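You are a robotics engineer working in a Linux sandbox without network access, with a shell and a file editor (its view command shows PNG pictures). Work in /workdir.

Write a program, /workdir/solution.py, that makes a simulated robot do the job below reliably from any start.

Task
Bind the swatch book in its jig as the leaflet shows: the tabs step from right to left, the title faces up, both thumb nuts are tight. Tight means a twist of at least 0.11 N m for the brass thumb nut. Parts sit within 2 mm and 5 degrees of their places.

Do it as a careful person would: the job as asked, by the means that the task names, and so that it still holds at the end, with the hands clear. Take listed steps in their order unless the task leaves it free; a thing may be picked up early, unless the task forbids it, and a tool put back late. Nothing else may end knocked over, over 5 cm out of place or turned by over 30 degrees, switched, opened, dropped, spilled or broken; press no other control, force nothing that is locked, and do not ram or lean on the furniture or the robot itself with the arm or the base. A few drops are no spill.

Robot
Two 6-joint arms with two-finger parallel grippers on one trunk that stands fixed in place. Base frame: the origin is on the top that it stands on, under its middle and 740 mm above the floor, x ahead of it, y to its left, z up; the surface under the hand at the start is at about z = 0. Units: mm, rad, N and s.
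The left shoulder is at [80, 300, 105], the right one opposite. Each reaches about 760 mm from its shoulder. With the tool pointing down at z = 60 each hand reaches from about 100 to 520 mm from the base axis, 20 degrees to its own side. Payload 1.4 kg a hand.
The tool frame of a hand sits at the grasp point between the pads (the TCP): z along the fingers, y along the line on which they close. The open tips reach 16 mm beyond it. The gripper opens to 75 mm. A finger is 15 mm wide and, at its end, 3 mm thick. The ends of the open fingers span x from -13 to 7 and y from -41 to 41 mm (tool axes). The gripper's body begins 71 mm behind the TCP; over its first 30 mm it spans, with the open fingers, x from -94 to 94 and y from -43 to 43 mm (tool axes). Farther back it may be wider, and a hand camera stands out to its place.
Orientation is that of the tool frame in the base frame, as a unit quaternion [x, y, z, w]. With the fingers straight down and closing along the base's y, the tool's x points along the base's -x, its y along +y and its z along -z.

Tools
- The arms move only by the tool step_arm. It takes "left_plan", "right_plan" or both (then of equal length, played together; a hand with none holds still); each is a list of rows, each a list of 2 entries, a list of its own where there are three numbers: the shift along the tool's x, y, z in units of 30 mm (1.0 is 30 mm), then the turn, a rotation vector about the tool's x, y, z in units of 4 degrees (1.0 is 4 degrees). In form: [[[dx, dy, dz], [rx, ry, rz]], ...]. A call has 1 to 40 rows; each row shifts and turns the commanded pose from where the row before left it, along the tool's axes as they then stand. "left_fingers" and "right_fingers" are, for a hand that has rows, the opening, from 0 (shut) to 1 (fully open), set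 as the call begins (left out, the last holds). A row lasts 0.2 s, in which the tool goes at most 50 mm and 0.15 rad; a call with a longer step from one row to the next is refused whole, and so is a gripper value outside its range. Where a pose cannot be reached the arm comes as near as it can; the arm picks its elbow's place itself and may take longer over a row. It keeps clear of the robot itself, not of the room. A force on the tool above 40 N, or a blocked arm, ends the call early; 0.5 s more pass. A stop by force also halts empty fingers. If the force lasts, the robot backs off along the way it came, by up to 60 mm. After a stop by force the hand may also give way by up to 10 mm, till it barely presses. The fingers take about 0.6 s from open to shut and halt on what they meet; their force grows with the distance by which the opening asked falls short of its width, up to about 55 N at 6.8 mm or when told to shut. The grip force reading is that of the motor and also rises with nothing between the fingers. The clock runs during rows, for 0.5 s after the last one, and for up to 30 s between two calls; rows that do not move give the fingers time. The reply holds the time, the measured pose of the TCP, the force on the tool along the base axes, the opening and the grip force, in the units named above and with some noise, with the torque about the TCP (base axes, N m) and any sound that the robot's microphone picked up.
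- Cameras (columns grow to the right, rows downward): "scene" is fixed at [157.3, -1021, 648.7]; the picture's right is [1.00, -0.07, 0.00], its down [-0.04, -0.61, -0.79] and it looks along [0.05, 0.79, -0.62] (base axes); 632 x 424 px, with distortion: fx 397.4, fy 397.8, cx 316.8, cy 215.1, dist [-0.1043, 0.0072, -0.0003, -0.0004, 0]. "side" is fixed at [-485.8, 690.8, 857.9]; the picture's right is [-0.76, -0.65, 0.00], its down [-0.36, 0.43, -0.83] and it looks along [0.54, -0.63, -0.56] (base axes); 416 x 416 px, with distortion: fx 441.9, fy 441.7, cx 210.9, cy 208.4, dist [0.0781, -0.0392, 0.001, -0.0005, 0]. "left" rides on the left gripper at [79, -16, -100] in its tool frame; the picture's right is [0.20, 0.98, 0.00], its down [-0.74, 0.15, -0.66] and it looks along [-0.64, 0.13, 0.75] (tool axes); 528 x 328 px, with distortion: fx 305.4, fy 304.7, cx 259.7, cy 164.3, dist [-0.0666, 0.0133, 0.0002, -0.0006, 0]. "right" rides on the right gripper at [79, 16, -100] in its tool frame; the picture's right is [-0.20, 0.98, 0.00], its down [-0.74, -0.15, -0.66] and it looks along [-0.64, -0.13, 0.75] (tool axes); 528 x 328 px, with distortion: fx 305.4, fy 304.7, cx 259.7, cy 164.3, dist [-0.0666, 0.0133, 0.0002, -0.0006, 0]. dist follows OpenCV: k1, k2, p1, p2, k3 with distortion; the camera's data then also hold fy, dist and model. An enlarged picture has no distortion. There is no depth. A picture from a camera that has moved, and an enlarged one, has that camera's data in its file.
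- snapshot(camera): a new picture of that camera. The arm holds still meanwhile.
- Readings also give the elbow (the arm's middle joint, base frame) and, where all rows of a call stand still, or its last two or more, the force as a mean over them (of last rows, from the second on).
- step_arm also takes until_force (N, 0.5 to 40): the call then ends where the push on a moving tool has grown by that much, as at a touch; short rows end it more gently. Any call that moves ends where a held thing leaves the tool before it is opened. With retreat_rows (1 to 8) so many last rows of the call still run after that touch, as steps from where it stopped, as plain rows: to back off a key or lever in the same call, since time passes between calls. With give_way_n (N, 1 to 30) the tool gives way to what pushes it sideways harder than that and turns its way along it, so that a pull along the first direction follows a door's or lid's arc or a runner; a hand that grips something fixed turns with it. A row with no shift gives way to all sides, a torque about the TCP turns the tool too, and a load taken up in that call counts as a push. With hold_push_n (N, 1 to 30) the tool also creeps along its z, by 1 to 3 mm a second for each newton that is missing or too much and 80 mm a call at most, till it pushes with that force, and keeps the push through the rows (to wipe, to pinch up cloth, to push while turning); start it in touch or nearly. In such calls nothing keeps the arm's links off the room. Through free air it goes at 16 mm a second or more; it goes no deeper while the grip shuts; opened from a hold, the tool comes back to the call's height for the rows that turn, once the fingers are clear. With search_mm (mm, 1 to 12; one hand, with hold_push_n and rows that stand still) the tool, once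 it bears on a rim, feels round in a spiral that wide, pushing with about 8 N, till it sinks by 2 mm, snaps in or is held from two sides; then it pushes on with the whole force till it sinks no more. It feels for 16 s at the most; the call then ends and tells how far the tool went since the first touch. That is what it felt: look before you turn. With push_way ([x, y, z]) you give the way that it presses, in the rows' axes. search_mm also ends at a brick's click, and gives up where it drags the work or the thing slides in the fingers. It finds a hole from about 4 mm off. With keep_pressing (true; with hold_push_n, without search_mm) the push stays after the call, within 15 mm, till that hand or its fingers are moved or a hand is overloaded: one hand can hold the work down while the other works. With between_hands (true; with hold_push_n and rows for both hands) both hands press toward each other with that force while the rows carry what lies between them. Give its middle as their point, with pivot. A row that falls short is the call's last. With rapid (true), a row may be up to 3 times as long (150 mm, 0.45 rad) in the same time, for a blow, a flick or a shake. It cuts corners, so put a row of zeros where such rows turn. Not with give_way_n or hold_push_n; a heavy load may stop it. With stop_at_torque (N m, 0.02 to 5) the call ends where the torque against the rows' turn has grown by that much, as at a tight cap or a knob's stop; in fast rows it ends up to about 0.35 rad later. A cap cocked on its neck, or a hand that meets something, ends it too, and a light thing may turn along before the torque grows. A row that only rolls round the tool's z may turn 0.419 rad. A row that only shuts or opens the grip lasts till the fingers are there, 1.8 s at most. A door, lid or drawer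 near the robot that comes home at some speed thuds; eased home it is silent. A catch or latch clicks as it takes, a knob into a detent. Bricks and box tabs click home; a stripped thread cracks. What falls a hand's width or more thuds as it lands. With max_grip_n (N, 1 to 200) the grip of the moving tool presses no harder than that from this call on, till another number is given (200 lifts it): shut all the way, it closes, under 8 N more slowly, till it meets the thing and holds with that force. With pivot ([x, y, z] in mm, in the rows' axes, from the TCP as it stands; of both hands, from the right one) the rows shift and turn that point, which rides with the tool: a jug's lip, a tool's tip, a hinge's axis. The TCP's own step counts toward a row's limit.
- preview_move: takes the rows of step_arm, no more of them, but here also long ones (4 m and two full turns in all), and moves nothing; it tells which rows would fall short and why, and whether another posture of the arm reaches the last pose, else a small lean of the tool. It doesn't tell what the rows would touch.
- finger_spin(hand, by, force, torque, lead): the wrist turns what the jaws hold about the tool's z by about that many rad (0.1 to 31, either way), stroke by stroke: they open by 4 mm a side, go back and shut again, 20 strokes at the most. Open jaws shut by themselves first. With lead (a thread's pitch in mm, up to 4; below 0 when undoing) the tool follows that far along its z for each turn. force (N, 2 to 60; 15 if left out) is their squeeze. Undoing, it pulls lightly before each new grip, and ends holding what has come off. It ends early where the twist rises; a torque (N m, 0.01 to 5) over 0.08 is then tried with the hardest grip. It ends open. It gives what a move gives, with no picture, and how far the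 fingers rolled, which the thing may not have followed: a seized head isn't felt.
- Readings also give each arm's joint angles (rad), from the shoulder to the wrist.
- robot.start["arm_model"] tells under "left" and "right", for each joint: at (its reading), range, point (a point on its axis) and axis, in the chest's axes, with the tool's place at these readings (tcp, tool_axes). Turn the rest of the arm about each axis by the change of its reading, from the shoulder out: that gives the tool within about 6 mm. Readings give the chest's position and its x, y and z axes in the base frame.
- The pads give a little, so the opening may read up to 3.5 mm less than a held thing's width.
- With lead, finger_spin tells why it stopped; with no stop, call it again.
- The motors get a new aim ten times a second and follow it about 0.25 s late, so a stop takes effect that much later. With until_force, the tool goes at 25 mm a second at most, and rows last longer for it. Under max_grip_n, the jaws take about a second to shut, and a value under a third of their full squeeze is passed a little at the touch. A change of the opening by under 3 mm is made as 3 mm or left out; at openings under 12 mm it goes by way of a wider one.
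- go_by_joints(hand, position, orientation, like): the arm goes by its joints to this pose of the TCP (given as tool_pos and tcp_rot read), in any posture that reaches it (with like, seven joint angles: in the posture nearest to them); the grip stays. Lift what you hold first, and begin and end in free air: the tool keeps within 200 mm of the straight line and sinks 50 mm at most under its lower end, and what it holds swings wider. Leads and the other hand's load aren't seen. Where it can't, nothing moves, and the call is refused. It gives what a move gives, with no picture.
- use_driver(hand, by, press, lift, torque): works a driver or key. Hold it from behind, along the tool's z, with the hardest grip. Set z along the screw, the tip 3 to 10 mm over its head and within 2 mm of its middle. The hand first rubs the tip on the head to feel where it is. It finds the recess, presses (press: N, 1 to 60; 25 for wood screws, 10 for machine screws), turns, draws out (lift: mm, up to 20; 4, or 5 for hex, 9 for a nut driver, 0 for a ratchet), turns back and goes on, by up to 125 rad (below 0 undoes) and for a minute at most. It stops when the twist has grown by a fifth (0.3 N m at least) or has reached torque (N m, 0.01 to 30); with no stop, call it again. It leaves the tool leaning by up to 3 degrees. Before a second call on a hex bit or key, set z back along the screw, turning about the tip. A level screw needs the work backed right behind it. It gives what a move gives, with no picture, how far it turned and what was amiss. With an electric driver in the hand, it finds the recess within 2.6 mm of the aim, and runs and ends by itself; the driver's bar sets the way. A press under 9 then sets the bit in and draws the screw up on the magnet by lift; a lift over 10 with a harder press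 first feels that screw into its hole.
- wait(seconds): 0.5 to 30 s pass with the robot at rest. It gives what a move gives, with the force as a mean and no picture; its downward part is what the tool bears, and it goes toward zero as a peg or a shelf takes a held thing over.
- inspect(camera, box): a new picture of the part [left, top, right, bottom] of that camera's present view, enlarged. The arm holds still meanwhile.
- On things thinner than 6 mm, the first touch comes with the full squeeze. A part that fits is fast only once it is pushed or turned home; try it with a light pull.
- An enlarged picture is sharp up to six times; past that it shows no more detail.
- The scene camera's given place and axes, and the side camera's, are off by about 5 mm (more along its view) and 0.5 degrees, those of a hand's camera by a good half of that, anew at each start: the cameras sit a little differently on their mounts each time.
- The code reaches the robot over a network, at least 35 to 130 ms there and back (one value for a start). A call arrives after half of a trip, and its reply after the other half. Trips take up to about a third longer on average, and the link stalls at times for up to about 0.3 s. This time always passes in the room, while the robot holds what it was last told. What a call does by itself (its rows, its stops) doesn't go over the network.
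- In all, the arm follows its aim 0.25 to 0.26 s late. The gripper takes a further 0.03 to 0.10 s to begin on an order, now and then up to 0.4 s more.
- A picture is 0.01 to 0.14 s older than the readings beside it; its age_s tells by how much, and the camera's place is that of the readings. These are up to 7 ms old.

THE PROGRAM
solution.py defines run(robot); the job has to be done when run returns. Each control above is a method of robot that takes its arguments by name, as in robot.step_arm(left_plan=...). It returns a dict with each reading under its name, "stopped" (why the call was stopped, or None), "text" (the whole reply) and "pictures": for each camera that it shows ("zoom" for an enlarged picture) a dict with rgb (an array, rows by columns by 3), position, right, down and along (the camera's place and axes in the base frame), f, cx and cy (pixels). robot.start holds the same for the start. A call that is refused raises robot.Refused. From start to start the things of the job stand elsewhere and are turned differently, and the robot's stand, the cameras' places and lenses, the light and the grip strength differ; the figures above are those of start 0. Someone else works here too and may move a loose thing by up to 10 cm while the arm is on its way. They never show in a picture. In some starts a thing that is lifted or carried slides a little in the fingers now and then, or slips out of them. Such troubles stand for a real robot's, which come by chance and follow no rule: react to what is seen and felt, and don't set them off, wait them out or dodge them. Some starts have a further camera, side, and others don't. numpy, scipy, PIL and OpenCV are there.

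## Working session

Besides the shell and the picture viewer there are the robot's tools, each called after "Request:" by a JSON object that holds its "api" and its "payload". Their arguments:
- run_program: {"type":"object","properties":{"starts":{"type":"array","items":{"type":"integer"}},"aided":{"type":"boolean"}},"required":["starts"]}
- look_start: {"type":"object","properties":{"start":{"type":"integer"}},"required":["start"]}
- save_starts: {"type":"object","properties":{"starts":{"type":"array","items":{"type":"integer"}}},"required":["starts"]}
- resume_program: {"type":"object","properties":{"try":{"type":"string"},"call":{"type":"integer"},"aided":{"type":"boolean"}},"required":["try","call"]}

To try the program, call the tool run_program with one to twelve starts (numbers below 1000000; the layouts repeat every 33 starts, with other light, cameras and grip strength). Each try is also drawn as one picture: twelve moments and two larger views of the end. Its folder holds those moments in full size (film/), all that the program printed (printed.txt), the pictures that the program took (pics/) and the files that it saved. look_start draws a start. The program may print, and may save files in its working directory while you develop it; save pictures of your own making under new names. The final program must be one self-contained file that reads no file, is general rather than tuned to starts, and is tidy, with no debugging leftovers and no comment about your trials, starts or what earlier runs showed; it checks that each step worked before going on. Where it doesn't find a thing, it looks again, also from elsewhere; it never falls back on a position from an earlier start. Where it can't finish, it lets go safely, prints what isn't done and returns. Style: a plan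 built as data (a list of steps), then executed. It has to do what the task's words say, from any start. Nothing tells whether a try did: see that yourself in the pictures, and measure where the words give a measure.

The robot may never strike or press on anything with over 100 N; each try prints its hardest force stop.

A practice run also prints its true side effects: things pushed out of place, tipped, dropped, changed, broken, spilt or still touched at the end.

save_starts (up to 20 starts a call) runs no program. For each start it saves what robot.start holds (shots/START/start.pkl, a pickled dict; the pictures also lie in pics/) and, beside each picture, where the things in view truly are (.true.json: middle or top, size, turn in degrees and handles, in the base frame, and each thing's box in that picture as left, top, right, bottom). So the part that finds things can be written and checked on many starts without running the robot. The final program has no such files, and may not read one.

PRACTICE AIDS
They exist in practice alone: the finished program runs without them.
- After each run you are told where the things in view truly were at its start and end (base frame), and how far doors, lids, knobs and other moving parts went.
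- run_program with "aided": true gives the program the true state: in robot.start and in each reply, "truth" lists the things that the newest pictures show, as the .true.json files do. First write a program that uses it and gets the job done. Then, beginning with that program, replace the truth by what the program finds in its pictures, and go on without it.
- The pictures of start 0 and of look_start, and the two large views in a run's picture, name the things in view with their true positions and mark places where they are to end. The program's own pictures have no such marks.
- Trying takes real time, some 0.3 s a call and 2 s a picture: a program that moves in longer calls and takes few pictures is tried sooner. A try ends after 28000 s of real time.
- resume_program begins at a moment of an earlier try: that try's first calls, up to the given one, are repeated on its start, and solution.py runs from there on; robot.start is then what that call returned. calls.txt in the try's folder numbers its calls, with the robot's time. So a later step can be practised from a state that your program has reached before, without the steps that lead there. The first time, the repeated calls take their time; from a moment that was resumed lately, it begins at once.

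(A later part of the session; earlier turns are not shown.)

```bash
cd /workdir; cat src/p7.py | head -420
```

```text
# ---------------------------------------------------------------- handling the parts

THREAD_LENGTH = 4.5
HOVER = {'board': 3, 'washer': 5, 'nut': 8}
NUT_OPENING = 44
GRIP_HEIGHT = 4.0
PRESS = 5.0
TWIST = 0.16
MOST_TURNING = 75


class Binder(Workplace):
    """Brings the parts to the jig. While a part is in the hand, grip is the tool's pose in the part's frame."""

    def __init__(self, robot, parts):
        super().__init__(robot, parts)
        self.arm = self.part = self.grip = None

    def look_at(self, part, place):
        return self.arm.zoom(place[:3, 3], 62) if part.round else self.arm.look()

    def find(self, part, route):
        """Go over a part with open fingers and see where exactly it lies."""
        arm = self.arm = route.arm
        self.engage(arm)
        arm.reset_command()
        self.map.loosen(part, (2, 2, 3, 0.001, 0.001, 0.01))
        hover = max(45, POST_TOP + 35 - part.place[2, 3]) if self.jig.covers(part.place[:3, 3], 20) else 45
        arm.travel(shift(z=hover) @ pick_pose(arm, part, route.grip), gap=part.size[1] + 18)
        view = arm.zoom(part.place[:3, 3], 90) if part.round else arm.look()
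        if not self.track(view, part, 24, 0.75):
            part.lose(part.place)
            self.sight_part(arm.look(), part)
            raise Trouble(f'the {part.name} is not where it was')

    def pick(self, part, route):
        def over(height):
            return shift(z=height) @ pick_pose(arm, part, route.grip)

        arm = self.arm
        for allowed in (1.5, 1.5, 1.5, 2, 2.5):
            arm.settle(over(10))
            if not self.track(self.look_at(part, part.place), part, 16, 0.7):
                raise Trouble(f'the {part.name} is not clear to see')
            if apart(arm.tool, over(10)) < allowed:
                break
        on_table = part.place[2, 3] < 3
        depth = -3.5 if part.kind == 'nut' else 2.5 if on_table else 1.8 if part.kind == 'board' else -1.0
        arm.sink(over(-depth), give=3)
        dbg('  down', (inv(over(0)) @ arm.tool)[:3, 3], arm.reply[arm.side + '_ft_force'], part.place[:3, 3])  # DEBUG
        if arm.tool[2, 3] > over(part.size[2])[2, 3]:
            arm.blocked.append(over(0))
            raise Trouble(f'the fingers do not get down beside the {part.name}')
        grip = route.grip @ shift(*(inv(over(0)) @ arm.tool)[:3, 3] * (1, 0, 1))
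        arm.grip(0)
        dbg('  gap', arm.gap)  # DEBUG
        if abs(arm.gap - part.size[1] + 1.3) > 2.4:
            arm.grip(part.size[1] + 18)
            raise Trouble(f'the fingers missed the {part.name}')
        self.part, self.grip = part, grip
        arm.rise(25)

    def draw_near(self, board):
        """Hook the far edge of a board and slide it nearer on its slats, where that can be done; tell if it was."""
        rake = plan_rake(self.arms, board, self.rests, self.parts)
        if rake is None:
            return False
        arm, path = rake
        dbg('rake', board.name, offset(board.place) * D6, gripstr(path[0]), len(path))  # DEBUG
        self.find(board, Route(arm, path[:7][-1], None))
        arm.grip(30)
        for height in (16, 10):
            arm.settle(shift(z=height) @ board.place @ path[0])
            if not self.track(arm.look(), board, 16, 0.7):
                raise Trouble(f'the {board.name} is not clear to see')
        tools = shift(z=-3) @ board.place @ path
        arm.sink(tools[0], give=3)
        arm.go(arm.solve(tools[1:]), free=False, speed=6)
        dbg('  raked', (arm.tool - tools[-1])[:3, 3], arm.reply[arm.side + '_ft_force']); arm.look()  # DEBUG
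        arm.rise(30)
        board.lose(board.place @ path[-1] @ inv(path[1]))
        return True

    @property
    def held(self):
        """The pose in the room of the part in the hand."""
        return self.arm.tool @ inv(self.grip)

    def check_hold(self):
        """See how the part sits in the fingers. Gives the view, with the part masked.

        Less of its outline is asked of a nut, whose far rim mirrors the table.
        """
        arm, part = self.arm, self.part
        least = 0.6 if part.kind == 'nut' else 0.8
        if arm.gap < part.size[1] - 5:
            raise Trouble(f'the {part.name} has left the fingers')
        view = self.look_at(part, self.held)
        expected, doubt = inv(self.grip @ arm.mount), variances(2, 0.5, 1.5, 0.02, 0.06, 0.02)
        fit = fit_outline(view, expected, part.outline, (1.5, 0.7, 0.5), doubt)
        if fit.share < least:
            rolls = {0.0, round(self.grip[2, 1] * np.sign(self.grip[1, 1]), 1)}
            starts = [expected @ nudge([x, 0, z, roll, tilt, 0])
                      for x in (-6, -3, 0, 3, 6) for z in (-2, 0, 2) for roll in rolls for tilt in (-0.15, 0, 0.15)]
            fit = max((fit_outline(view, expected, part.outline, (3, 1.5, 0.7), 9 * doubt, start) for start in starts),
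                      key=lambda fit: merit(fit) - surprise(fit))
        dbg('  hold', fit.change * D6, '%.2f' % fit.share, fit.count, arm.gap)  # DEBUG
        if fit.share < 0.85 or np.abs(fit.change[:3]).max() > 2: pic('hold', view, [(fit.place, part.outline, G_)])  # DEBUG
        if fit.share < least - 0.15:
            raise Trouble(f'the {part.name} does not show in the fingers')
        self.grip = inv(arm.mount @ fit.place)
        return self.without_part(view)

    def without_part(self, view):
        view.hide([carry(inv(self.grip @ self.arm.mount), solid) for solid in self.part.solids()], 0.8)
        return view

    def let_go(self):
        """Open the fingers and lift them off the part, which stays where it is."""
        arm, part = self.arm, self.part
        self.map.put(part, self.held, (3, 3, 3, 0.04, 0.04, 0.04))
        arm.grip(part.size[1] + 10)
        self.part = None
        arm.rise(30)

    def set_down(self, spot):
        arm, part = self.arm, self.part
        target = stance(arm, part, spot) @ self.grip
        arm.travel(shift(z=18) @ target)
        arm.sink(shift(z=-12) @ target)
        dbg('  set', (inv(target) @ arm.tool)[:3, 3], arm.reply[arm.side + '_ft_force'])  # DEBUG
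        self.let_go()
        self.map.put(part, levelled(part.place, spot[2, 3]), (4, 4, 0.3, 0.003, 0.003, 0.04))

    def seat_pose(self, place, height):
        """The tool's pose that holds the part over a place, with its underside at that height."""
        return stance(self.arm, self.part, levelled(place, height)) @ self.grip

    def misalignment(self, seat):  # DEBUG
        holes = np.zeros((1, 3)) if self.part.round else HOLES  # DEBUG
        return (carry(self.held, holes) - carry(self.posts.place @ seat, holes))[:, :2]  # DEBUG
    def miss(self, seat):
        """How far, at the most, a hole of the part in the hand is from the axis of its post."""
        holes = np.zeros((1, 3)) if self.part.round else HOLES
        return np.linalg.norm((carry(self.held, holes) - carry(self.posts.place @ seat, holes))[:, :2], axis=1).max()

    @property
    def depth(self):
        """How far the underside of the part in the hand is below the posts' ends."""
        return POST_TOP - self.held[2, 3]

    def see_top(self, reach):
        """See how the part sits in the fingers, and take the hand's bearings from the top of the stack."""
        view = self.check_hold()
        return self.track(self.without_part(self.arm.look()) if self.part.round else view, self.top, reach, 0.7)

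    def see_post(self, post, seat):
        """Take the hand's bearings from an enlarged picture of a post and the stack around it."""
        arm = self.arm
        view = self.without_part(arm.zoom(carry(self.posts.place, (*post[:2], (post[2] + seat[2, 3]) / 2)), 80))
        self.track(view, self.top, 3, 0.7)
        if self.track(view, self.posts, 3, 0.75):
            return True
        self.map.loosen(arm, [0] * 6 + [3, 3, 0])
        return self.track(view, self.posts, 12, 0.88)

    def lookout(self, book, seat, height, points, margin):
        """The handiest pose of the tool, that high over the posts, that shows points of the book so many mm clear of the hand."""
        arm = self.arm
        view = self.without_part(arm.masked(arm.first_picture))
        view.hidden[:20] = 255
        room = cv2.distanceTransform(np.pad(view.hidden == 0, 1).astype(np.uint8), cv2.DIST_L2, 5)[1:-1, 1:-1]
        steps = np.array([(x, y) for x in range(-48, 49, 8) for y in range(-100, 101, 4)])
        tools = self.seat_pose(book @ seat, POST_TOP + height) + np.zeros((len(steps), 4, 4))
        tools[:, :2, 3] += steps @ book[:2, :2].T
        cameras = tools @ arm.mount
        seen = (carry(book, points) - cameras[:, None, :3, 3]) @ cameras[:, :3, :3]
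        clear = view.sample(view.project(seen), room) * seen[..., 2] / view.focal[0]
        costs = effort(arm, tools) + np.linalg.norm(steps, axis=1) / 15 + 25 * np.maximum(0, 1 - clear / margin).mean(1)
        dbg('  lookout', steps[costs.argmin()], clear[costs.argmin()], costs.min())  # DEBUG
        if np.isinf(costs.min()):
            raise Trouble(f'the {arm.side} arm cannot hold the {self.part.name} over the posts')
        return tools[costs.argmin()]

    def approach(self, seat):
        """Bring the part to the book and find its posts from well above; with a board, once more from close beside them.

        Gives the line of sight from the posts to the camera.
        """
        arm = self.arm
        posts = [post for post in POSTS if abs(post[0] - seat[0, 3]) < self.part.size[0] / 2]
        whole = [(x, y, z) for x, y, top in posts for z in (top, seat[2, 3])]
        if self.part.round:
            whole += [(1.5 * seat[0, 3], y, seat[2, 3]) for y in (-8, 20)]
        arm.travel(self.lookout(self.jig.place, seat, 26, whole, 16), height=100)
        self.map.tie(self.top, self.jig, (1, 1, 0.1, 0.002, 0.002, 0.012))
        if not self.see_top(16):
            self.map.loosen(arm, [0.008] * 6 + [3, 3, 3])
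            if not self.see_top(24):
                raise Trouble('the book is not clear to see')
        self.map.tie(self.posts, self.top, (0.6, 0.6, 0.1, 0.001, 0.001, 0.012))
        if not self.part.round:
            arm.settle(self.lookout(self.posts.place, seat, 22, whole, 12))
            self.see_top(7)
        self.map.loosen(arm, [0] * 6 + [1, 1, 1])
        if not any([self.see_post(post, seat) for post in posts]):
            self.map.loosen(arm, [0.008] * 6 + [3, 3, 3])
            raise Trouble('the posts are not clear to see')
        near = max(posts, key=lambda post: post[0] * self.grip[0, 0])
        if not self.part.round:
            target = self.lookout(self.posts.place, seat, 5, [near], 7)
            arm.settle(target, via=[arm.overhead(target, arm.tool[2, 3])])
            self.track(self.without_part(arm.zoom(carry(self.posts.place, near), 62)), self.posts, 3, 0.75)
        return (arm.tool @ arm.mount)[:3, 3] - carry(self.posts.place, near)

    def align(self, seat):
        """Hold the part a little over the posts, in line with them."""
        for allowed in np.geomspace(0.6, 1.6, 16):
            self.arm.settle(self.seat_pose(self.posts.place @ seat, POST_TOP + HOVER[self.part.kind]))
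            dbg('  settle', self.misalignment(seat).ravel(), self.held[2, 3], self.arm.friction * 100)  # DEBUG
            if self.miss(seat) < allowed + 0.2:
                self.see_over_posts()
                dbg('  seen', self.misalignment(seat).ravel(), self.held[2, 3])  # DEBUG
                if self.miss(seat) < allowed:
                    return
        raise Trouble(f'the {self.part.name} does not come in line with the posts')

    def see_over_posts(self):
        """See where the part is while it is over its posts. A board hides the book then, so only its hold is seen."""
        if self.part.round:
            self.see_top(7)
        else:
            self.check_hold()

    def locate(self, part):
        """Make sure that the jig and a part are on the map."""
        if part.place is None and part.missed_at is not None:
            self.search(part)
        if part.place is None or self.jig.place is None:
            self.survey()
        if part.place is None or self.jig.place is None:
            raise Trouble(f'the {part.name if part.place is None else "jig"} is not to be seen')
        if part.kind == 'washer' and self.rests:
            part.slat = yaw_of(min(self.rests, key=lambda rest: apart(rest.place, part.place)).place) + np.pi / 2

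    def is_on_posts(self, part, seat):
        miss = inv(self.jig.place @ seat) @ part.place
        is_square = lean_of(miss) < 6 * DEG and (part.round or abs(yaw_of(miss)) < 5 * DEG)
        return is_square and apart(miss, np.eye(4)) < 6 and miss[2, 3] < 8

    def bring(self, part, seat):
        """Get a part into a hand that can take it to its seat, by way of the table where that is needed.

        The hand stays empty if the part turns out to be on the posts already.
        """
        for _ in range(6):
            self.locate(part)
            present = self.part and Hold(self.arm, self.grip, 0.0)
            route = plan_route(self.arms, part, self.jig.place @ seat, *self.free_spots(part), present)
            is_awkward = route is None or not is_level(route.grip)
            if is_awkward and not present and not part.round and self.draw_near(part):
                continue
            if route is None:
                if not present:
                    part.lose(part.place)
                raise Trouble(f'no arm can bring the {part.name} to the jig')
            dbg('route', part.name, offset(part.place) * D6, route.arm.side, gripstr(route.grip), None if route.spot is None else offset(route.spot)[[0, 1, 5]] * D6[[0, 1, 5]], 't', route.arm.reply['time_s'])  # DEBUG
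            if not present:
                self.find(part, route)
                if self.is_on_posts(part, seat):
                    return
                self.pick(part, route)
            if route.spot is None:
                return
            self.check_hold()
            self.set_down(route.spot)
        raise Trouble(f'the {part.name} cannot be brought to the jig')

    def has_entered(self, seat, lean):
        """Whether the posts are in the holes of the part in the hand. A nut that is close enough centres itself."""
        self.see_over_posts()
        dbg('  on posts', self.misalignment(seat).ravel(), self.held[2, 3], lean_of(self.held) / DEG, self.arm.reply[self.arm.side + '_ft_force'])  # DEBUG
        if self.part.kind == 'nut':
            return self.miss(seat) < (2.3 if self.depth > 1.2 else 1.6)
        if self.part.kind == 'washer':
            return shows_post(self.look_at(self.part, self.held), inv(self.grip @ self.arm.mount))
        return self.depth > 4.5 and lean_of(self.held) < lean

    def has_caught(self):
        """Whether the hand holds a nut that would take the book along if it were lifted; a short, light pull tells."""
        arm, before = self.arm, self.arm.q
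        if not (self.part.kind == 'nut' and abs(self.depth) < 5 and self.jig.covers(self.held[:3, 3])):
            return False
        depth = self.depth
        arm.rise(7, speed=4)
        lift = depth - self.depth
        self.map.loosen(arm, [0.006] * 6 + [2, 2, 3])
        self.see_top(7)
        dbg('  pulled', depth, lift, self.depth, arm.reply[arm.side + '_ft_force'])  # DEBUG
        caught = depth - self.depth < max(lift / 2, 2)
        if caught:
            arm.go([before], speed=4, free=False)
        return caught

    def set_on_posts(self, seat):
        """Get the part in the hand over the posts' ends.

        The height at which the ends hold a board up tells by how much the camera misjudged their distance.
        """
        arm, sight = self.arm, None
        for count, bias in enumerate((0, 0, 0, 1.3, -1.3)):
            if sight is None:
                sight = self.approach(seat)
            aim = seat @ shift(x=0 if self.part.round else bias)
            self.align(aim)
            arm.sink(self.seat_pose(self.posts.place @ aim, POST_TOP - 7))
            if self.has_entered(seat, (3 + count) * DEG) or self.has_caught():
                return
            misjudged = carry(self.held, HOLES)[:, 2].max() - POST_TOP
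            if count == 0 and not self.part.round and 1 < abs(misjudged) < 7:
                arm.errors[6:] -= misjudged * sight / sight[2]
                dbg('  misjudged', misjudged, sight)  # DEBUG
            else:
                sight = None
            arm.rise(14, speed=6)
        raise Trouble(f'the {self.part.name} does not go on the posts')

    def check_seated(self, part, seat):
        """Make sure that a part which the fingers have left lies on its seat."""
        part.loose = False
        for reach in (7, 16):
            self.map.put(part, self.jig.place @ seat, (1.5, 1.5, 1, 0.01, 0.01, 0.015))
            if self.track(self.look_at(part, part.place), part, reach, 0.75 if part.round else 0.6):
                dbg('  seated', offset(inv(self.jig.place @ seat) @ part.place) * D6)  # DEBUG
                return
            self.arm.rise(20)
            self.map.loosen(self.arm, [0.004] * 6 + [2, 2, 2])
        part.lose(part.place)
        raise Trouble(f'the {part.name} does not show on the posts')

    def thread(self, part, seat):
        """Bring a board or a washer down over the posts and leave it on the stack."""
        self.bring(part, seat)
        if self.part:
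            self.set_on_posts(seat)
            tips = min(0, carry(self.grip, [(6, 0, FINGER_END), (-7, 0, FINGER_END)])[:, 2].min())
            height = seat[2, 3] - tips + 2
            self.arm.sink(shift(z=height - self.held[2, 3]) @ self.arm.tool, give=8)
            dbg('  rel', self.misalignment(seat).ravel(), self.held[2, 3] - height, self.arm.reply[self.arm.side + '_ft_force'])  # DEBUG
            if self.held[2, 3] > height + min(7, 0.3 * (POST_TOP - height)):
                raise Trouble(f'the {part.name} sticks on the posts')
            self.let_go()
        self.check_seated(part, seat)
        if part.kind == 'board':
            self.top.outline = stacked(part.outline, seat)

    def find_nut(self, nut):
        """Place a nut on its post as the hand sees it now, which varies a little with the wrist's turn."""
        for step in (2.5, 5):
            view = self.arm.zoom(nut.place[:3, 3], 62)
            expected, doubt = inv(view.camera) @ nut.place, variances(3, 3, 0.5, 0.02, 0.02, 0.01)
            fit = max((fit_outline(view, expected, nut.outline, (step, 1.5, 0.8), doubt, expected @ start)
                       for start in around(step)), key=merit)
            dbg('  nut', fit.change * D6, '%.2f' % fit.share, fit.count); pic('nut', view, [(fit.place, nut.outline, G_)])  # DEBUG
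            if fit.share > 0.7:
                nut.place = levelled(view.camera @ fit.place)
                return
        raise Trouble(f'the {nut.name} does not show on its post')

    def start_thread(self, nut, seat):
        """Set a nut on the start of its post's thread."""
        self.bring(nut, seat)
        if self.part:
            self.set_on_posts(seat)
            self.let_go()
        self.check_seated(nut, shift(z=THREAD_LENGTH) @ seat)

    def orbit(self, nut, first, last, step=0.12, drift=(0, 0), height=GRIP_HEIGHT):
        """Joint readings that swing the fingers about a nut from one angle to another, while its axis seems to drift by so much."""
        tools = [shift(*np.multiply(share, drift)) @ astride(self.arm, nut, height, first + share * (last - first))
                 for share in np.linspace(0, 1, int(abs(last - first) / step) + 2)[1:]]
        return self.arm.solve(np.array(tools))

    def wind_back(self, nut, sweep):
        """Swing the open fingers back to the start of a stroke, and leave every joint taut the way it will turn."""
        arm = self.arm
        for allowed in (1.8, 1.8, 2, 2.5, 3):
            path = self.orbit(nut, -yaw_of(inv(stance(arm, nut, nut.place)) @ arm.tool), sweep.first)
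            way = np.where(self.orbit(nut, sweep.first, sweep.last)[-1] < path[-1] - 0.002, -1, 1)
            arm.go([*path[:-1], *[path[-1] - 0.012 * way] * 2, path[-1]], speed=8)
            self.find_nut(nut)
            miss = (arm.tool - astride(arm, nut, GRIP_HEIGHT, sweep.first))[:3, 3]
            dbg('  line', miss, 'z', nut.place[2, 3], 'at', nut.place[:2, 3], 'tilt', arm.tool[:2, 2] / DEG, 'sag', arm.sag * 100, 'fr', arm.friction * 100)  # DEBUG
            if np.linalg.norm(miss * (1, 1, 0.6)) < allowed:
                return
        raise Trouble(f'the fingers do not come in line with the {nut.name}')

    def rehearse(self, nut, sweep):
        """Make a stroke with open fingers, and tell how far the nut seems to drift on the way."""
        self.wind_back(nut, sweep)
        near = nut.place
        self.arm.follow(self.orbit(nut, sweep.first, sweep.last))
        self.find_nut(nut)
        far, nut.place = nut.place, near
        dbg('  drift', (far - near)[:3, 3], (self.arm.tool - astride(self.arm, nut, GRIP_HEIGHT, sweep.last))[:3, 3])  # DEBUG
        return (far - near)[:2, 3]

    def stroke(self, nut, sweep, drift, gently):
        """Grip a nut and turn it, pressing down a little, till the stroke ends or the twist rises; tell if it rose."""
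        arm = self.arm
        arm.grip(0)
        try:
            if abs(arm.gap - nut.size[1] + 1.3) > 2.4:
                raise Trouble(f'the fingers missed the {nut.name}')
            path = self.orbit(nut, sweep.first, sweep.last, 0.04 if gently else 0.12, drift, GRIP_HEIGHT - PRESS)
            arm.follow(path, stop_at_torque=TWIST)
        except Stopped:
            if arm.gap < nut.size[1] - 5:
                raise
            return True
```

```bash
cd /workdir; sed -n 420,500p src/p7.py; cat src/p8.py
```

```text
            return True
        finally:
            dbg('  stroke', gently, (arm.tool - astride(arm, nut, GRIP_HEIGHT, 0))[:3, 3] - np.r_[drift, 0], 'q6', arm.q[5], 'tilt', arm.tool[:2, 2] / DEG, None if arm.command is None else (arm.command - arm.q) * 100, arm.reply[arm.side + '_ft_force'], arm.reply[arm.side + '_wrist_torque'], 't', arm.reply['time_s'])  # DEBUG
            arm.grip(NUT_OPENING)
            arm.reset_command()
        return False

    def tighten(self, nut, sweep):
        """Run a nut down stroke by stroke, till it resists, and resists a second, gentle try as well."""
        drift, resisted = self.rehearse(nut, sweep), False
        for _ in range(int(MOST_TURNING / (sweep.last - sweep.first))):
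            self.wind_back(nut, sweep)
            before, resisted = resisted, self.stroke(nut, sweep, drift, gently=resisted)
            if before and resisted:
                return
        raise Trouble(f'the {nut.name} does not come tight')

    def check_nut(self, nut, seat, sweep):
        """From above, make sure that the book lies in the jig and a nut is on its post."""
        arm = self.arm = sweep.arm
        self.engage(arm)
        arm.travel(astride(arm, nut, 30, np.clip(0, sweep.first, sweep.last)), gap=NUT_OPENING)
        self.map.loosen(arm, [0.004] * 6 + [2, 2, 2])
        if not self.track(arm.look(), self.top, 16, 0.6):
            raise Trouble('the book does not show in its jig')
        self.check_seated(nut, levelled(seat, nut.place[2, 3]))

    def screw(self, nut, seat):
        """Screw a nut on its post and tighten it."""
        if nut.loose:
            self.start_thread(nut, seat)
        sweep = plan_sweep(self.arms, nut)
        self.check_nut(nut, seat, sweep)
        dbg('sweep', sweep.arm.side, *sweep[1:]); checkpoint(self, 'set')  # DEBUG
        self.tighten(nut, sweep)
        self.check_nut(nut, seat, sweep)
        dbg('  nut height', nut.place[2, 3])  # DEBUG
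        if nut.place[2, 3] > seat[2, 3] + 0.65 * THREAD_LENGTH:
            raise Trouble(f'the {nut.name} sticks above its washer')

    def recover(self):
        """After trouble, take note of a part that has left the hand, lift the hand clear and swing it away from the mast."""
        arm, part = self.arm, self.part
        if part and arm.gap < part.size[1] - 5:
            part.lose(self.held)
            self.part = None
        if self.part and self.has_caught():
            self.let_go()
        if arm and not arm.parked:
            try:
                arm.rise(max(0, POST_TOP + 45 - arm.tool[2, 3]), speed=8)
            finally:
                arm.go([arm.overhead(arm.tool, POST_TOP + 45) * (0.85, 1, 1, 1, 1, 1)], free=False)

    def put_back(self):
        """Lay the part in the hand on the handiest free spot of the table, or a board where it came from."""
        part = self.part
        spots, costs = self.free_spots(part)
        if not part.round and lean_of(part.place) < DEG and part.place[2, 3] < SLAT_TOP + 2:
            spots, costs = np.r_[spots, [part.place]], np.r_[costs, 3]
        costs = costs + effort(self.arm, stance(self.arm, part, spots) @ self.grip)
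        if not np.isfinite(costs).any():
            raise Trouble(f'there is no room for the {part.name}')
        self.set_down(spots[costs.argmin()])

    def calibrate(self):
        """Find where each hand's camera truly sits; where the fingertips don't stand out, try again elsewhere."""
        for arm in self.arms:
            found = arm.find_mount(View(arm.first_picture, arm))
            for posture in LOOKOUTS[arm.side][2::2]:
                if not found:
                    self.engage(arm)
                    self.raise_arm(arm, posture, gap=60)
                    found = arm.find_mount(View(self.robot.snapshot(camera=arm.side)['pictures'][arm.side], arm))
            dbg('mount', found, offset(inv(arm.given_mount) @ arm.mount) * D6)  # DEBUG

# ---------------------------------------------------------------- the plan

Step = namedtuple('Step', 'part action seat')
ATTEMPTS = 10
COLOURS = ['black', 'purple', 'blue', 'teal', 'green', 'yellow', 'orange', 'red', 'white']


def make_plan():
    """The leaflet's steps: each part, what is done with it, and its seat in the jig's frame."""
    tabs = [(4 - k) * TAB_PITCH for k in range(len(COLOURS))]
    boards = [Thing(f'{colour} board', 'board', BOARD, board_outline(tab), tab) for colour, tab in zip(COLOURS, tabs)]
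    boards.append(Thing('front cover', 'board', BOARD, board_outline(None)))
    top = layer(len(boards))[2, 3]
    plan = [Step(board, Binder.thread, layer(k)) for k, board in enumerate(boards)]
    for kind, size, outline, action, z in (('washer', WASHER, washer_outline, Binder.thread, top),
                                           ('nut', NUT, nut_outline, Binder.screw, top + WASHER[2])):
        plan += [Step(Thing(f'{which} {kind}', kind, size, outline), action, shift(*post[:2], z))
                 for which, post in zip(('first', 'second'), POSTS)]
    return plan


def carry_out(binder, step):
    """Do a step, with fresh attempts after trouble; tell if it is done."""
    for attempt in range(ATTEMPTS):
        try:
            if attempt:
                binder.recover()
            if attempt % 2 == 0 and binder.part:
                binder.put_back()
            checkpoint(binder, step.part.name)  # DEBUG
            step.action(binder, step.part, step.seat)
            return True
        except (Trouble, binder.robot.Refused) as trouble:
            print(f'{step.part.name}, attempt {attempt + 1}: {trouble}')
            dbg('TROUBLE', step.part.name, attempt, trouble)  # DEBUG
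            binder.robot.snapshot(camera='scene'); checkpoint(binder, 'trouble')  # DEBUG
    return False


def tolerate(binder, action, *arguments):
    """Do something whose failure is not to end the program."""
    try:
        action(binder, *arguments)
    except (Trouble, binder.robot.Refused) as trouble:
        print(f'{action.__name__}: {trouble}')


def withdraw(binder):
    """Empty the hand and take both arms clear of the work."""
    tolerate(binder, Binder.recover)
    if binder.part:
        tolerate(binder, Binder.put_back)
    for arm in binder.arms:
        tolerate(binder, Binder.park, arm)


def execute(binder, plan):
    """Work through the steps in their order, as far as they succeed."""
    left = list(plan)
    while left and carry_out(binder, left[0]):
        left.pop(0)
    withdraw(binder)
    print('Not done: ' + ', '.join(step.part.name for step in left) if left else 'The book is bound.')


def run(robot):
    robot = Counted(robot); pickle.dump(robot.start, open('start.pkl', 'wb'))  # DEBUG
    plan = make_plan()
    binder = Binder(robot, [step.part for step in plan])
    tolerate(binder, Binder.calibrate)
    execute(binder, plan)
```

```bash
cd /workdir; grep -n "CK" runs/052_start251/log.txt | tail -16 | head -9; sed -n 535,562p runs/052_start251/log.txt | cut -c1-220; echo; sed -n 512,560p runs/052_start317/log.txt | cut -c1-220
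```

```text
527:141 CK second washer call 561 t 1040.2
532:141 CK trouble call 628 t 1152.7
533:141 CK second washer call 630 t 1157.6
544:141 CK trouble call 710 t 1291.7
545:141 CK second washer call 710 t 1291.7
553:141 CK trouble call 784 t 1413.6
554:141 CK second washer call 786 t 1418.5
559:141 CK trouble call 853 t 1523.9
560:141 CK second washer call 855 t 1529.1
141 round first nut [717.99 145.68 -12.27] 1.0 84 [708.09 137.73  -5.03] False
141 round first nut [726.66 140.11 -20.22] 1.0 84 [709.68 126.32  -5.42] False
141 round first nut [727.9  125.68 -15.94] 1.0 84 [715.81 117.36  -5.09] False
141 round first nut [468.49 -95.88  -9.28] 1.0 84 [463.09 -95.61   1.55] True
141 round second nut [ 535.07 -208.97  -35.78] 0.94 79 [ 518.62 -199.61   -9.61] True
141 round second washer [ 398.59 -249.6     3.44] 0.6 36 [ 412.3  -286.54  -28.14] False
141 round second washer [ 397.09 -256.48   -1.09] 0.65 39 [ 400.14 -255.     -0.35] False
141 SURVEY [('jig', [357, -175, 0, -44]), ('black ', [362, -172, 11, -44]), ('purple', [361, -171, 13, -44]), ('blue b', [362, -171, 16, -45]), ('teal b', [361, -172, 20, -45]), ('green ', [361, -171, 22, -44]), ('yellow
141 TROUBLE second washer 3 the second washer is not to be seen
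141 CK trouble call 710 t 1291.7
141 CK second washer call 710 t 1291.7
141 round first nut [ 530.76 -187.91  -31.78] 1.0 59 [ 515.62 -194.64   -0.4 ] True
141 round second nut [713.11 143.59 -15.9 ] 1.0 84 [702.51 127.54  -5.56] False
141 round second nut [718.13 131.09 -19.03] 1.0 84 [702.53 116.47  -4.1 ] False
141 round second nut [720.71 113.22 -15.24] 1.0 84 [707.77 105.28  -5.23] False
141 round second nut [ 464.16 -100.68   -9.56] 1.0 84 [459.65 -99.26   0.76] True
141 SURVEY [('jig', [357, -175, 0, -44]), ('black ', [362, -172, 11, -44]), ('purple', [361, -171, 13, -44]), ('blue b', [362, -171, 16, -45]), ('teal b', [361, -172, 20, -45]), ('green ', [361, -171, 22, -44]), ('yellow
141 TROUBLE second washer 4 the second washer is not to be seen
141 CK trouble call 784 t 1413.6
141 CK second washer call 786 t 1418.5
141 round first nut [ 517.59 -195.87   -6.02] 1.0 84 [ 511.84 -195.81    4.66] True
141 round second nut [464.56 -96.29  -8.  ] 1.0 84 [459.73 -97.99   1.68] True
141 SURVEY [('jig', [357, -175, 0, -44]), ('black ', [362, -172, 11, -44]), ('purple', [361, -171, 13, -44]), ('blue b', [362, -171, 16, -45]), ('teal b', [361, -172, 20, -45]), ('green ', [361, -171, 22, -44]), ('yellow
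141 TROUBLE second washer 5 the second washer is not to be seen
141 CK trouble call 853 t 1523.9
141 CK second washer call 855 t 1529.1
141 round first nut [703.57 132.04  -9.67] 1.0 84 [705.82 134.71 -12.14] False
141 round first nut [ 526.31 -196.02  -21.3 ] 1.0 84 [ 513.81 -199.94   -0.32] True

137      sink 5.46 [ 2.19  0.15 10.51] 5.04 [7.6, -1.6, 0.4]
137      sink 4.51 [2.66 0.15 9.92] 10.45 [5.5, -1.4, 1.0]
137      sink 3.97 [3.19 0.37 8.72] 15.21 [1.2, -0.7, 0.3]
137   down [-8.95  1.74 -4.66] [1.2, -0.7, 0.3] [ 722.96 -388.31   12.  ]
137 TROUBLE first washer 5 the fingers do not get down beside the first washer
137 CK trouble call 625 t 1133.7
137 CK first washer call 627 t 1139.5
137 TROUBLE first washer 6 no arm can bring the first washer to the jig
137 CK trouble call 628 t 1139.5
137 CK first washer call 630 t 1142.9
137 round first washer [ 712.82 -389.45    7.98] 1.0 60 [ 712.94 -389.04    6.23] False
137 route first washer [ 712.06 -388.02   11.99   -0.02    0.01    6.93] right x0 yaw0 tilt47 roll0 [ 360. -364.    0.] t 1150.3
137   track first washer [11.66 -3.17 -1.94  0.12  0.07  4.57] 1.00 60 s5 sd [5.34 4.86 5.24] [0.69 0.64 0.37] 2 True
138   track first washer [ 0.51  0.78  4.52 -0.17 -0.48 -0.61] 1.00 60 s13 sd [1.13 1.29 1.32] [0.57 0.57 0.18] 3 True
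139   track first washer [-0.26 -0.41  1.11 -0.06 -0.13 -0.36] 1.00 60 s3 sd [0.7  0.92 0.89] [0.46 0.45 0.16] 1 True
140      sink 4.15 [1.21 2.62 6.75] 2.6 [12.9, -2.3, 1.1]
140      sink 2.7 [1.42 2.37 6.32] 6.22 [8.0, -1.5, -0.6]
140      sink 2.53 [1.79 1.53 5.28] 8.97 [3.5, -1.0, -0.5]
140      sink 2.11 [2.38 2.37 3.86] 10.71 [12.2, -0.6, 2.3]
140      sink 1.36 [2.34 2.04 3.87] 13.23 [9.6, -0.8, 0.3]
140   down [-4.38  2.86 -2.45] [9.6, -0.8, 0.3] [ 724.51 -382.34   12.  ]
140 TROUBLE first washer 7 the fingers do not get down beside the first washer
140 CK trouble call 646 t 1174.5
140 CK first washer call 648 t 1180.7
140 TROUBLE first washer 8 no arm can bring the first washer to the jig
140 CK trouble call 649 t 1180.7
140 CK first washer call 651 t 1184.1
140 round first washer [ 714.92 -386.41    9.03] 1.0 60 [ 718.47 -385.95    3.79] False
140 route first washer [ 717.09 -384.93   11.94   -0.02    0.01   12.45] right x0 yaw0 tilt47 roll0 [ 360. -364.    0.] t 1193.4
140   track first washer [ 9.34  0.31 -3.14  0.2   0.12  3.48] 1.00 60 s3 sd [5.62 4.73 5.38] [0.61 0.6  0.36] 2 True
141   track first washer [-2.21 -0.5   6.35 -0.33 -0.67 -2.28] 1.00 60 s23 sd [1.3  1.62 1.8 ] [0.5  0.57 0.22] 3 True
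142   track first washer [ 2.31  3.09 -0.3   0.03 -0.07  0.39] 1.00 60 s8 sd [1.06 1.47 1.63] [0.47 0.5  0.19] 1 True
143   track first washer [-0.36 -1.22  1.33 -0.06 -0.11 -0.12] 1.00 60 s4 sd [0.71 0.99 1.05] [0.41 0.47 0.15] 1 True
144   track first washer [-0.26 -0.38  0.04 -0.01  0.01 -0.04] 1.00 60 s1 sd [0.56 0.77 0.76] [0.36 0.42 0.14] 1 True
145   track first washer [ 0.68  1.95 -1.77  0.09  0.13  0.28] 1.00 60 s9 sd [0.67 0.95 1.03] [0.37 0.41 0.13] 2 True
146      sink 3.91 [-0.77 -0.34  5.85] 1.93 [12.6, -1.9, 0.4]
146      sink 2.34 [0.37 0.01 3.97] 3.57 [13.1, -2.4, 1.0]
146      sink 1.47 [ 0.22 -0.62  4.72] 6.81 [2.5, -0.6, -0.9]
146      sink 1.89 [0.52 0.12 3.72] 8.64 [12.2, -1.2, 0.2]
146      sink 1.22 [1.33 1.01 1.63] 9.06 [13.8, -1.5, 0.2]
146      sink 0.0 [1.55 0.19 2.22] 11.28 [-0.7, 0.1, -1.6]
146      sink 0.0 [1.32 0.62 1.63] 12.9 [7.9, -0.7, 0.5]
146      sink 0.0 [1.23 0.68 1.58] 14.49 [7.8, -0.9, 0.1]
146   down [-2.44  1.16 -1.17] [7.8, -0.9, 0.1] [ 725.4  -370.17   12.  ]
146   gap 0.0
146 TROUBLE first washer 9 the fingers missed the first washer
146 CK trouble call 680 t 1238.6
```

```bash
cd /workdir; cat src/p3.py
```

```text
# ---------------------------------------------------------------- the arm

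class Trouble(Exception):
    """A step did not work out."""


class Stopped(Trouble):
    """The robot ended a move early."""


STILL = [[[0, 0, 0], [0, 0, 0]]] * 4
STRAIGHT_ELBOW = 0.42
FRICTION = np.array([0.008, 0.018, 0.017, 0.018, 0.017, 0.015])


class Arm:
    """One arm with its camera.

    The joints stop short of their command by a lag that depends on the way they last turned, and read off their
    true angles. Both are learnt during the work: the lag from the readings, the offsets from the pictures.
    """

    def __init__(self, robot, side):
        self.robot, self.side = robot, side
        self.chain = Chain(robot.start, side)
        self.errors = np.zeros(9)
        self.sag = np.zeros(6)
        self.friction = FRICTION
        self.way = np.ones(6)
        self.command = None
        self.blocked = []
        self.read(robot.start)
        self.first_picture = robot.start['pictures'][side]
        self.mount = self.given_mount = inv(self.tool) @ camera_of(self.first_picture)
        self.parked = False

    def read(self, reply):
        self.reply = reply
        self.gap = reply[self.side + '_finger_gap']
        self.q = np.array(reply[self.side + '_joint angles'])[Chain.JOINTS]
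        self.refine(pose(Rotation.from_quat(reply[self.side + '_tcp_rot']).as_matrix(), reply[self.side + '_tool_pos']), 0.0006)

    def refine(self, reading, doubt):
        """Correct the joint angles, which are good to so many rad, by a reading of the tool's pose."""
        place, jacobian = self.chain.motion(self.q)
        noise = np.repeat([0.1, 0.0007], 3)
        miss = np.r_[reading[:3, 3] - place[:3, 3], turn_vector(reading[:3, :3] @ place[:3, :3].T)] / noise
        jacobian = jacobian / noise[:, None]
        self.q = self.q + np.linalg.solve(jacobian.T @ jacobian + np.eye(6) / doubt ** 2, jacobian.T @ miss)

    def tool_at(self, q):
        return shift(*self.errors[6:]) @ self.chain.forward(q + self.errors[:6])

    @property
    def tool(self):
        return self.tool_at(self.q)

    def solve(self, targets):
        """The joint readings at which the tool truly has a pose."""
        return self.chain.inverse(shift(*-self.errors[6:]) @ targets) - self.errors[:6]

    def sensitivity(self, q, place):
        """How a fixed thing seems to shift and turn, in its own axes, with each of the arm's errors."""
        jacobian = self.chain.motion(q + self.errors[:6])[1]
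        jacobian[:3] += np.cross(jacobian[3:].T, place[:3, 3] - self.tool_at(q)[:3, 3]).T
        return -np.kron(np.eye(2), place[:3, :3].T) @ np.c_[jacobian, np.eye(6, 3)]

    def within_limits(self, q, margin=0.02):
        return np.clip(q, self.chain.limits[0] + margin, self.chain.limits[1] - margin)

    def reset_command(self):
        """Set the joints' command to where the tool is: a stop cuts the rows short, and small errors add up in them."""
        command = self.within_limits(self.q + self.sag)
        place = self.chain.forward(command)
        try:
            self.read(self.robot.go_by_joints(hand=self.side, position=place[:3, 3].tolist(),
                                              orientation=Rotation.from_matrix(place[:3, :3]).as_quat().tolist(),
                                              like=list(self.reply[self.side + '_joint angles'])))
        except self.robot.Refused as refusal:
            print(f'The {self.side} arm keeps its command: {refusal}')
            if self.command is not None:
                return
        self.command = command

    def last_command(self):
        if self.command is None:
            self.reset_command()
        return self.command

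    def play(self, commands, speed=45.0, gap=None, **options):
        """Run the joint commands, at so many mm a row, and let the arm come to rest."""
        rows, command = [], self.last_command()
        last = self.chain.forward(command)
        for goal in map(self.within_limits, commands):
            change = goal - command
            strides = np.array([self.chain.motion(command + change * k / 6)[1] @ change for k in range(7)]).reshape(7, 2, 3)
            count = int(1.05 * max((np.linalg.norm(strides, axis=2) / (speed, 0.13)).max(), np.abs(change).max() / 0.13)) + 1
            for k in range(count):
                place = self.chain.forward(command + change * (k + 1) / count)
                step = offset(inv(last) @ place)
                rows.append([(step[:3] / 30).tolist(), (step[3:] / (4 * DEG)).tolist()])
                last = place
            command = goal
        rows += STILL
        if gap is not None:
            options[self.side + '_fingers'] = min(1.0, gap / 75)
        self.command = None
        for k in range(0, len(rows), 40):
            self.read(self.robot.step_arm(**{self.side + '_plan': rows[k:k + 40]}, **options))
            extra = [l for l in self.reply['text'].split('\n') if not l.startswith(('time_s', 'left_', 'right_', 'chest', 'right joints allow', 'left joints allow'))]  # DEBUG
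            if extra: dbg('TEXT', self.side, extra, self.q, command)  # DEBUG
            if self.reply['stopped']:
                raise Stopped(f"the {self.side} arm was stopped: {self.reply['stopped']}")
            if 'out of reach' in self.reply['text']:
                self.blocked.append(self.tool_at(command))
                raise Trouble(f'the {self.side} arm fell short')
        if np.abs(self.q - command).max() > 0.15:
            dbg('ASTRAY', self.side, self.q, command, len(rows))  # DEBUG
            raise Trouble(f'the {self.side} arm did not follow')
        self.command = command

    def command_for(self, q, way):
        """The command that brings the joints to these readings, turning that way. The shoulder's friction grows with the reach."""
        reach = np.linalg.norm(carry(self.chain.forward(q), self.chain.wrist)[:2] - self.chain.foot)
        return q + self.sag + way * self.friction * (1, (reach + 76) / 340, 1, 1, 1, 1)

    def go(self, path, free=True, **options):
        """Take the joints through these readings, allowing for their lag, which a move in free air corrects."""
        if np.isnan(path).any():
            raise Trouble(f'the {self.side} arm cannot reach that far')
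        self.parked = False
        commands, last = [], self.q
        for q in path:
            change = q - last
            self.way = np.where(np.abs(change) > 0.002, np.sign(change), self.way)
            commands.append(self.command_for(q, self.way))
            last = q
        self.play(commands, **options)
        if free:
            miss = np.clip(last - self.q, -0.02, 0.02) * (np.abs(change) > 0.008) * (self.command == commands[-1])
            self.sag = self.sag + 0.5 * miss
            self.friction = np.clip(self.friction + 0.15 * miss * self.way, 0.75 * FRICTION, 1.5 * FRICTION)

    def follow(self, path, **options):
        """Take the joints on through these readings, each turning the way it last did."""
        self.play([self.command_for(q, self.way) for q in path], **options)

    def overhead(self, target, height):
        """Joint readings with the tool at least that high over a pose; it leans outward where it must."""
        lift = max(0, height - target[2, 3])
        for short in np.arange(0, lift + 60, 10):
            q = self.solve(shift(z=lift - short) @ target) - (0, short / 450, 0, 0, 0, 0)
            if q[2] > STRAIGHT_ELBOW:
                break
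        return self.within_limits(q, 0.06)

    def travel(self, target, height=90, **options):
        """Up, across in an arc that keeps away from the arm's base, and down to a pose."""
        start, end = self.overhead(self.tool, height), self.overhead(target, height)
        middle = self.tool_at((start + end) / 2)
        outward = middle[:2, 3] - self.chain.foot
        bulge = max(0, 230 - np.linalg.norm(outward)) * min(1, np.abs(end - start).max())
        self.go([start, self.overhead(shift(*bulge * unit(outward)) @ middle, height), end, self.overhead(target, 0)], **options)

    def settle(self, target, via=()):
        """Come down to a pose from just above it, every joint turning the way it will turn further down."""
        goal, above = self.solve(target), self.solve(shift(z=6) @ target)
        way = np.where([0, 1, 1, 1, 0, 0], np.sign(goal - above), 1)
        self.go([*via, above - way * (0.012, 0.006, 0.006, 0.012, 0.012, 0.012), goal], speed=6)

    def rise(self, height, speed=12):
        self.go([self.overhead(self.tool, self.tool[2, 3] + height)], speed=speed, free=False)

    def creep(self, target):
        """Go to the height of a pose close by, and half of the way sideways, as nearly as can be with no joint turning back."""
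        weights = np.repeat([1, 150], 3)
        miss = np.r_[(target[:3, 3] - self.tool[:3, 3]) * (0.5, 0.5, 1), 0.5 * turn_vector(target[:3, :3] @ self.tool[:3, :3].T)]
        jacobian = self.chain.motion(self.q + self.errors[:6])[1]
        self.play([self.last_command() + self.way * nnls(weights[:, None] * jacobian * self.way, weights * miss)[0]], speed=4)

    def sink(self, target, give=4.0):
        """Go down to a pose in short moves. Where something holds the tool back by so many mm, stop and tell so."""
        held_back = 0.0
        while (height := self.tool[2, 3] - target[2, 3]) > 0.5:
            aim = height - np.clip(0.6 * height, min(height, 2.5), 6)
            self.creep(shift(z=aim) @ target)
            held_back = max(0, held_back + self.tool[2, 3] - target[2, 3] - aim)
            dbg('     sink', aim, self.tool[:3, 3] - target[:3, 3], held_back, self.reply[self.side + '_ft_force'])  # DEBUG
            if held_back > give + (0 if self.reply[self.side + '_ft_force'][2] > 5.5 else 10):
                return False
        return True

    def grip(self, gap):
        self.read(self.robot.step_arm(**{self.side + '_plan': STILL, self.side + '_fingers': gap / 75}))
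        if self.reply['stopped']:
            self.command = None

    def masked(self, picture):
        view = View(picture, self)
        view.hide([carry(inv(self.mount), solid) for solid in finger_solids(self.gap)])
        return view

    def view_of(self, picture):
        self.refine(camera_of(picture) @ inv(self.given_mount), 0.003)
        return self.masked(picture)

    def look(self):
        return self.view_of(self.robot.snapshot(camera=self.side)['pictures'][self.side])

    def zoom(self, point, width):
        """An enlarged picture of so many mm around a point of the room."""
        lens, point = View(self.first_picture, self), carry(inv(self.tool @ self.mount), point)
        size = lens.size * np.clip(lens.focal[0] * width / point[2] / lens.size[0], 1 / 6, 1)
        corner = np.clip(lens.project(point) - size / 2, 0, lens.size - size)
        box = [int(side) for side in np.r_[corner, corner + size]]
        return self.view_of(self.robot.inspect(camera=self.side, box=box)['pictures']['zoom'])

    def find_mount(self, view):
        """Find where the camera truly sits from the fingertips in a view."""
        doubt = variances(4, 4, 4, 0.005, 0.005, 0.005)
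        fit = max((fit_outline(view, inv(self.mount) @ shift(x, y, z), finger_outline(self.gap), (3, 1.5, 0.7, 0.5), doubt)
                   for x in (-6, 0, 6) for y in (-4, 0, 4) for z in (-4, 4)), key=lambda fit: fit.count)
        if fit.share > 0.85:
            self.mount = inv(fit.place)
        return fit.share > 0.85
```

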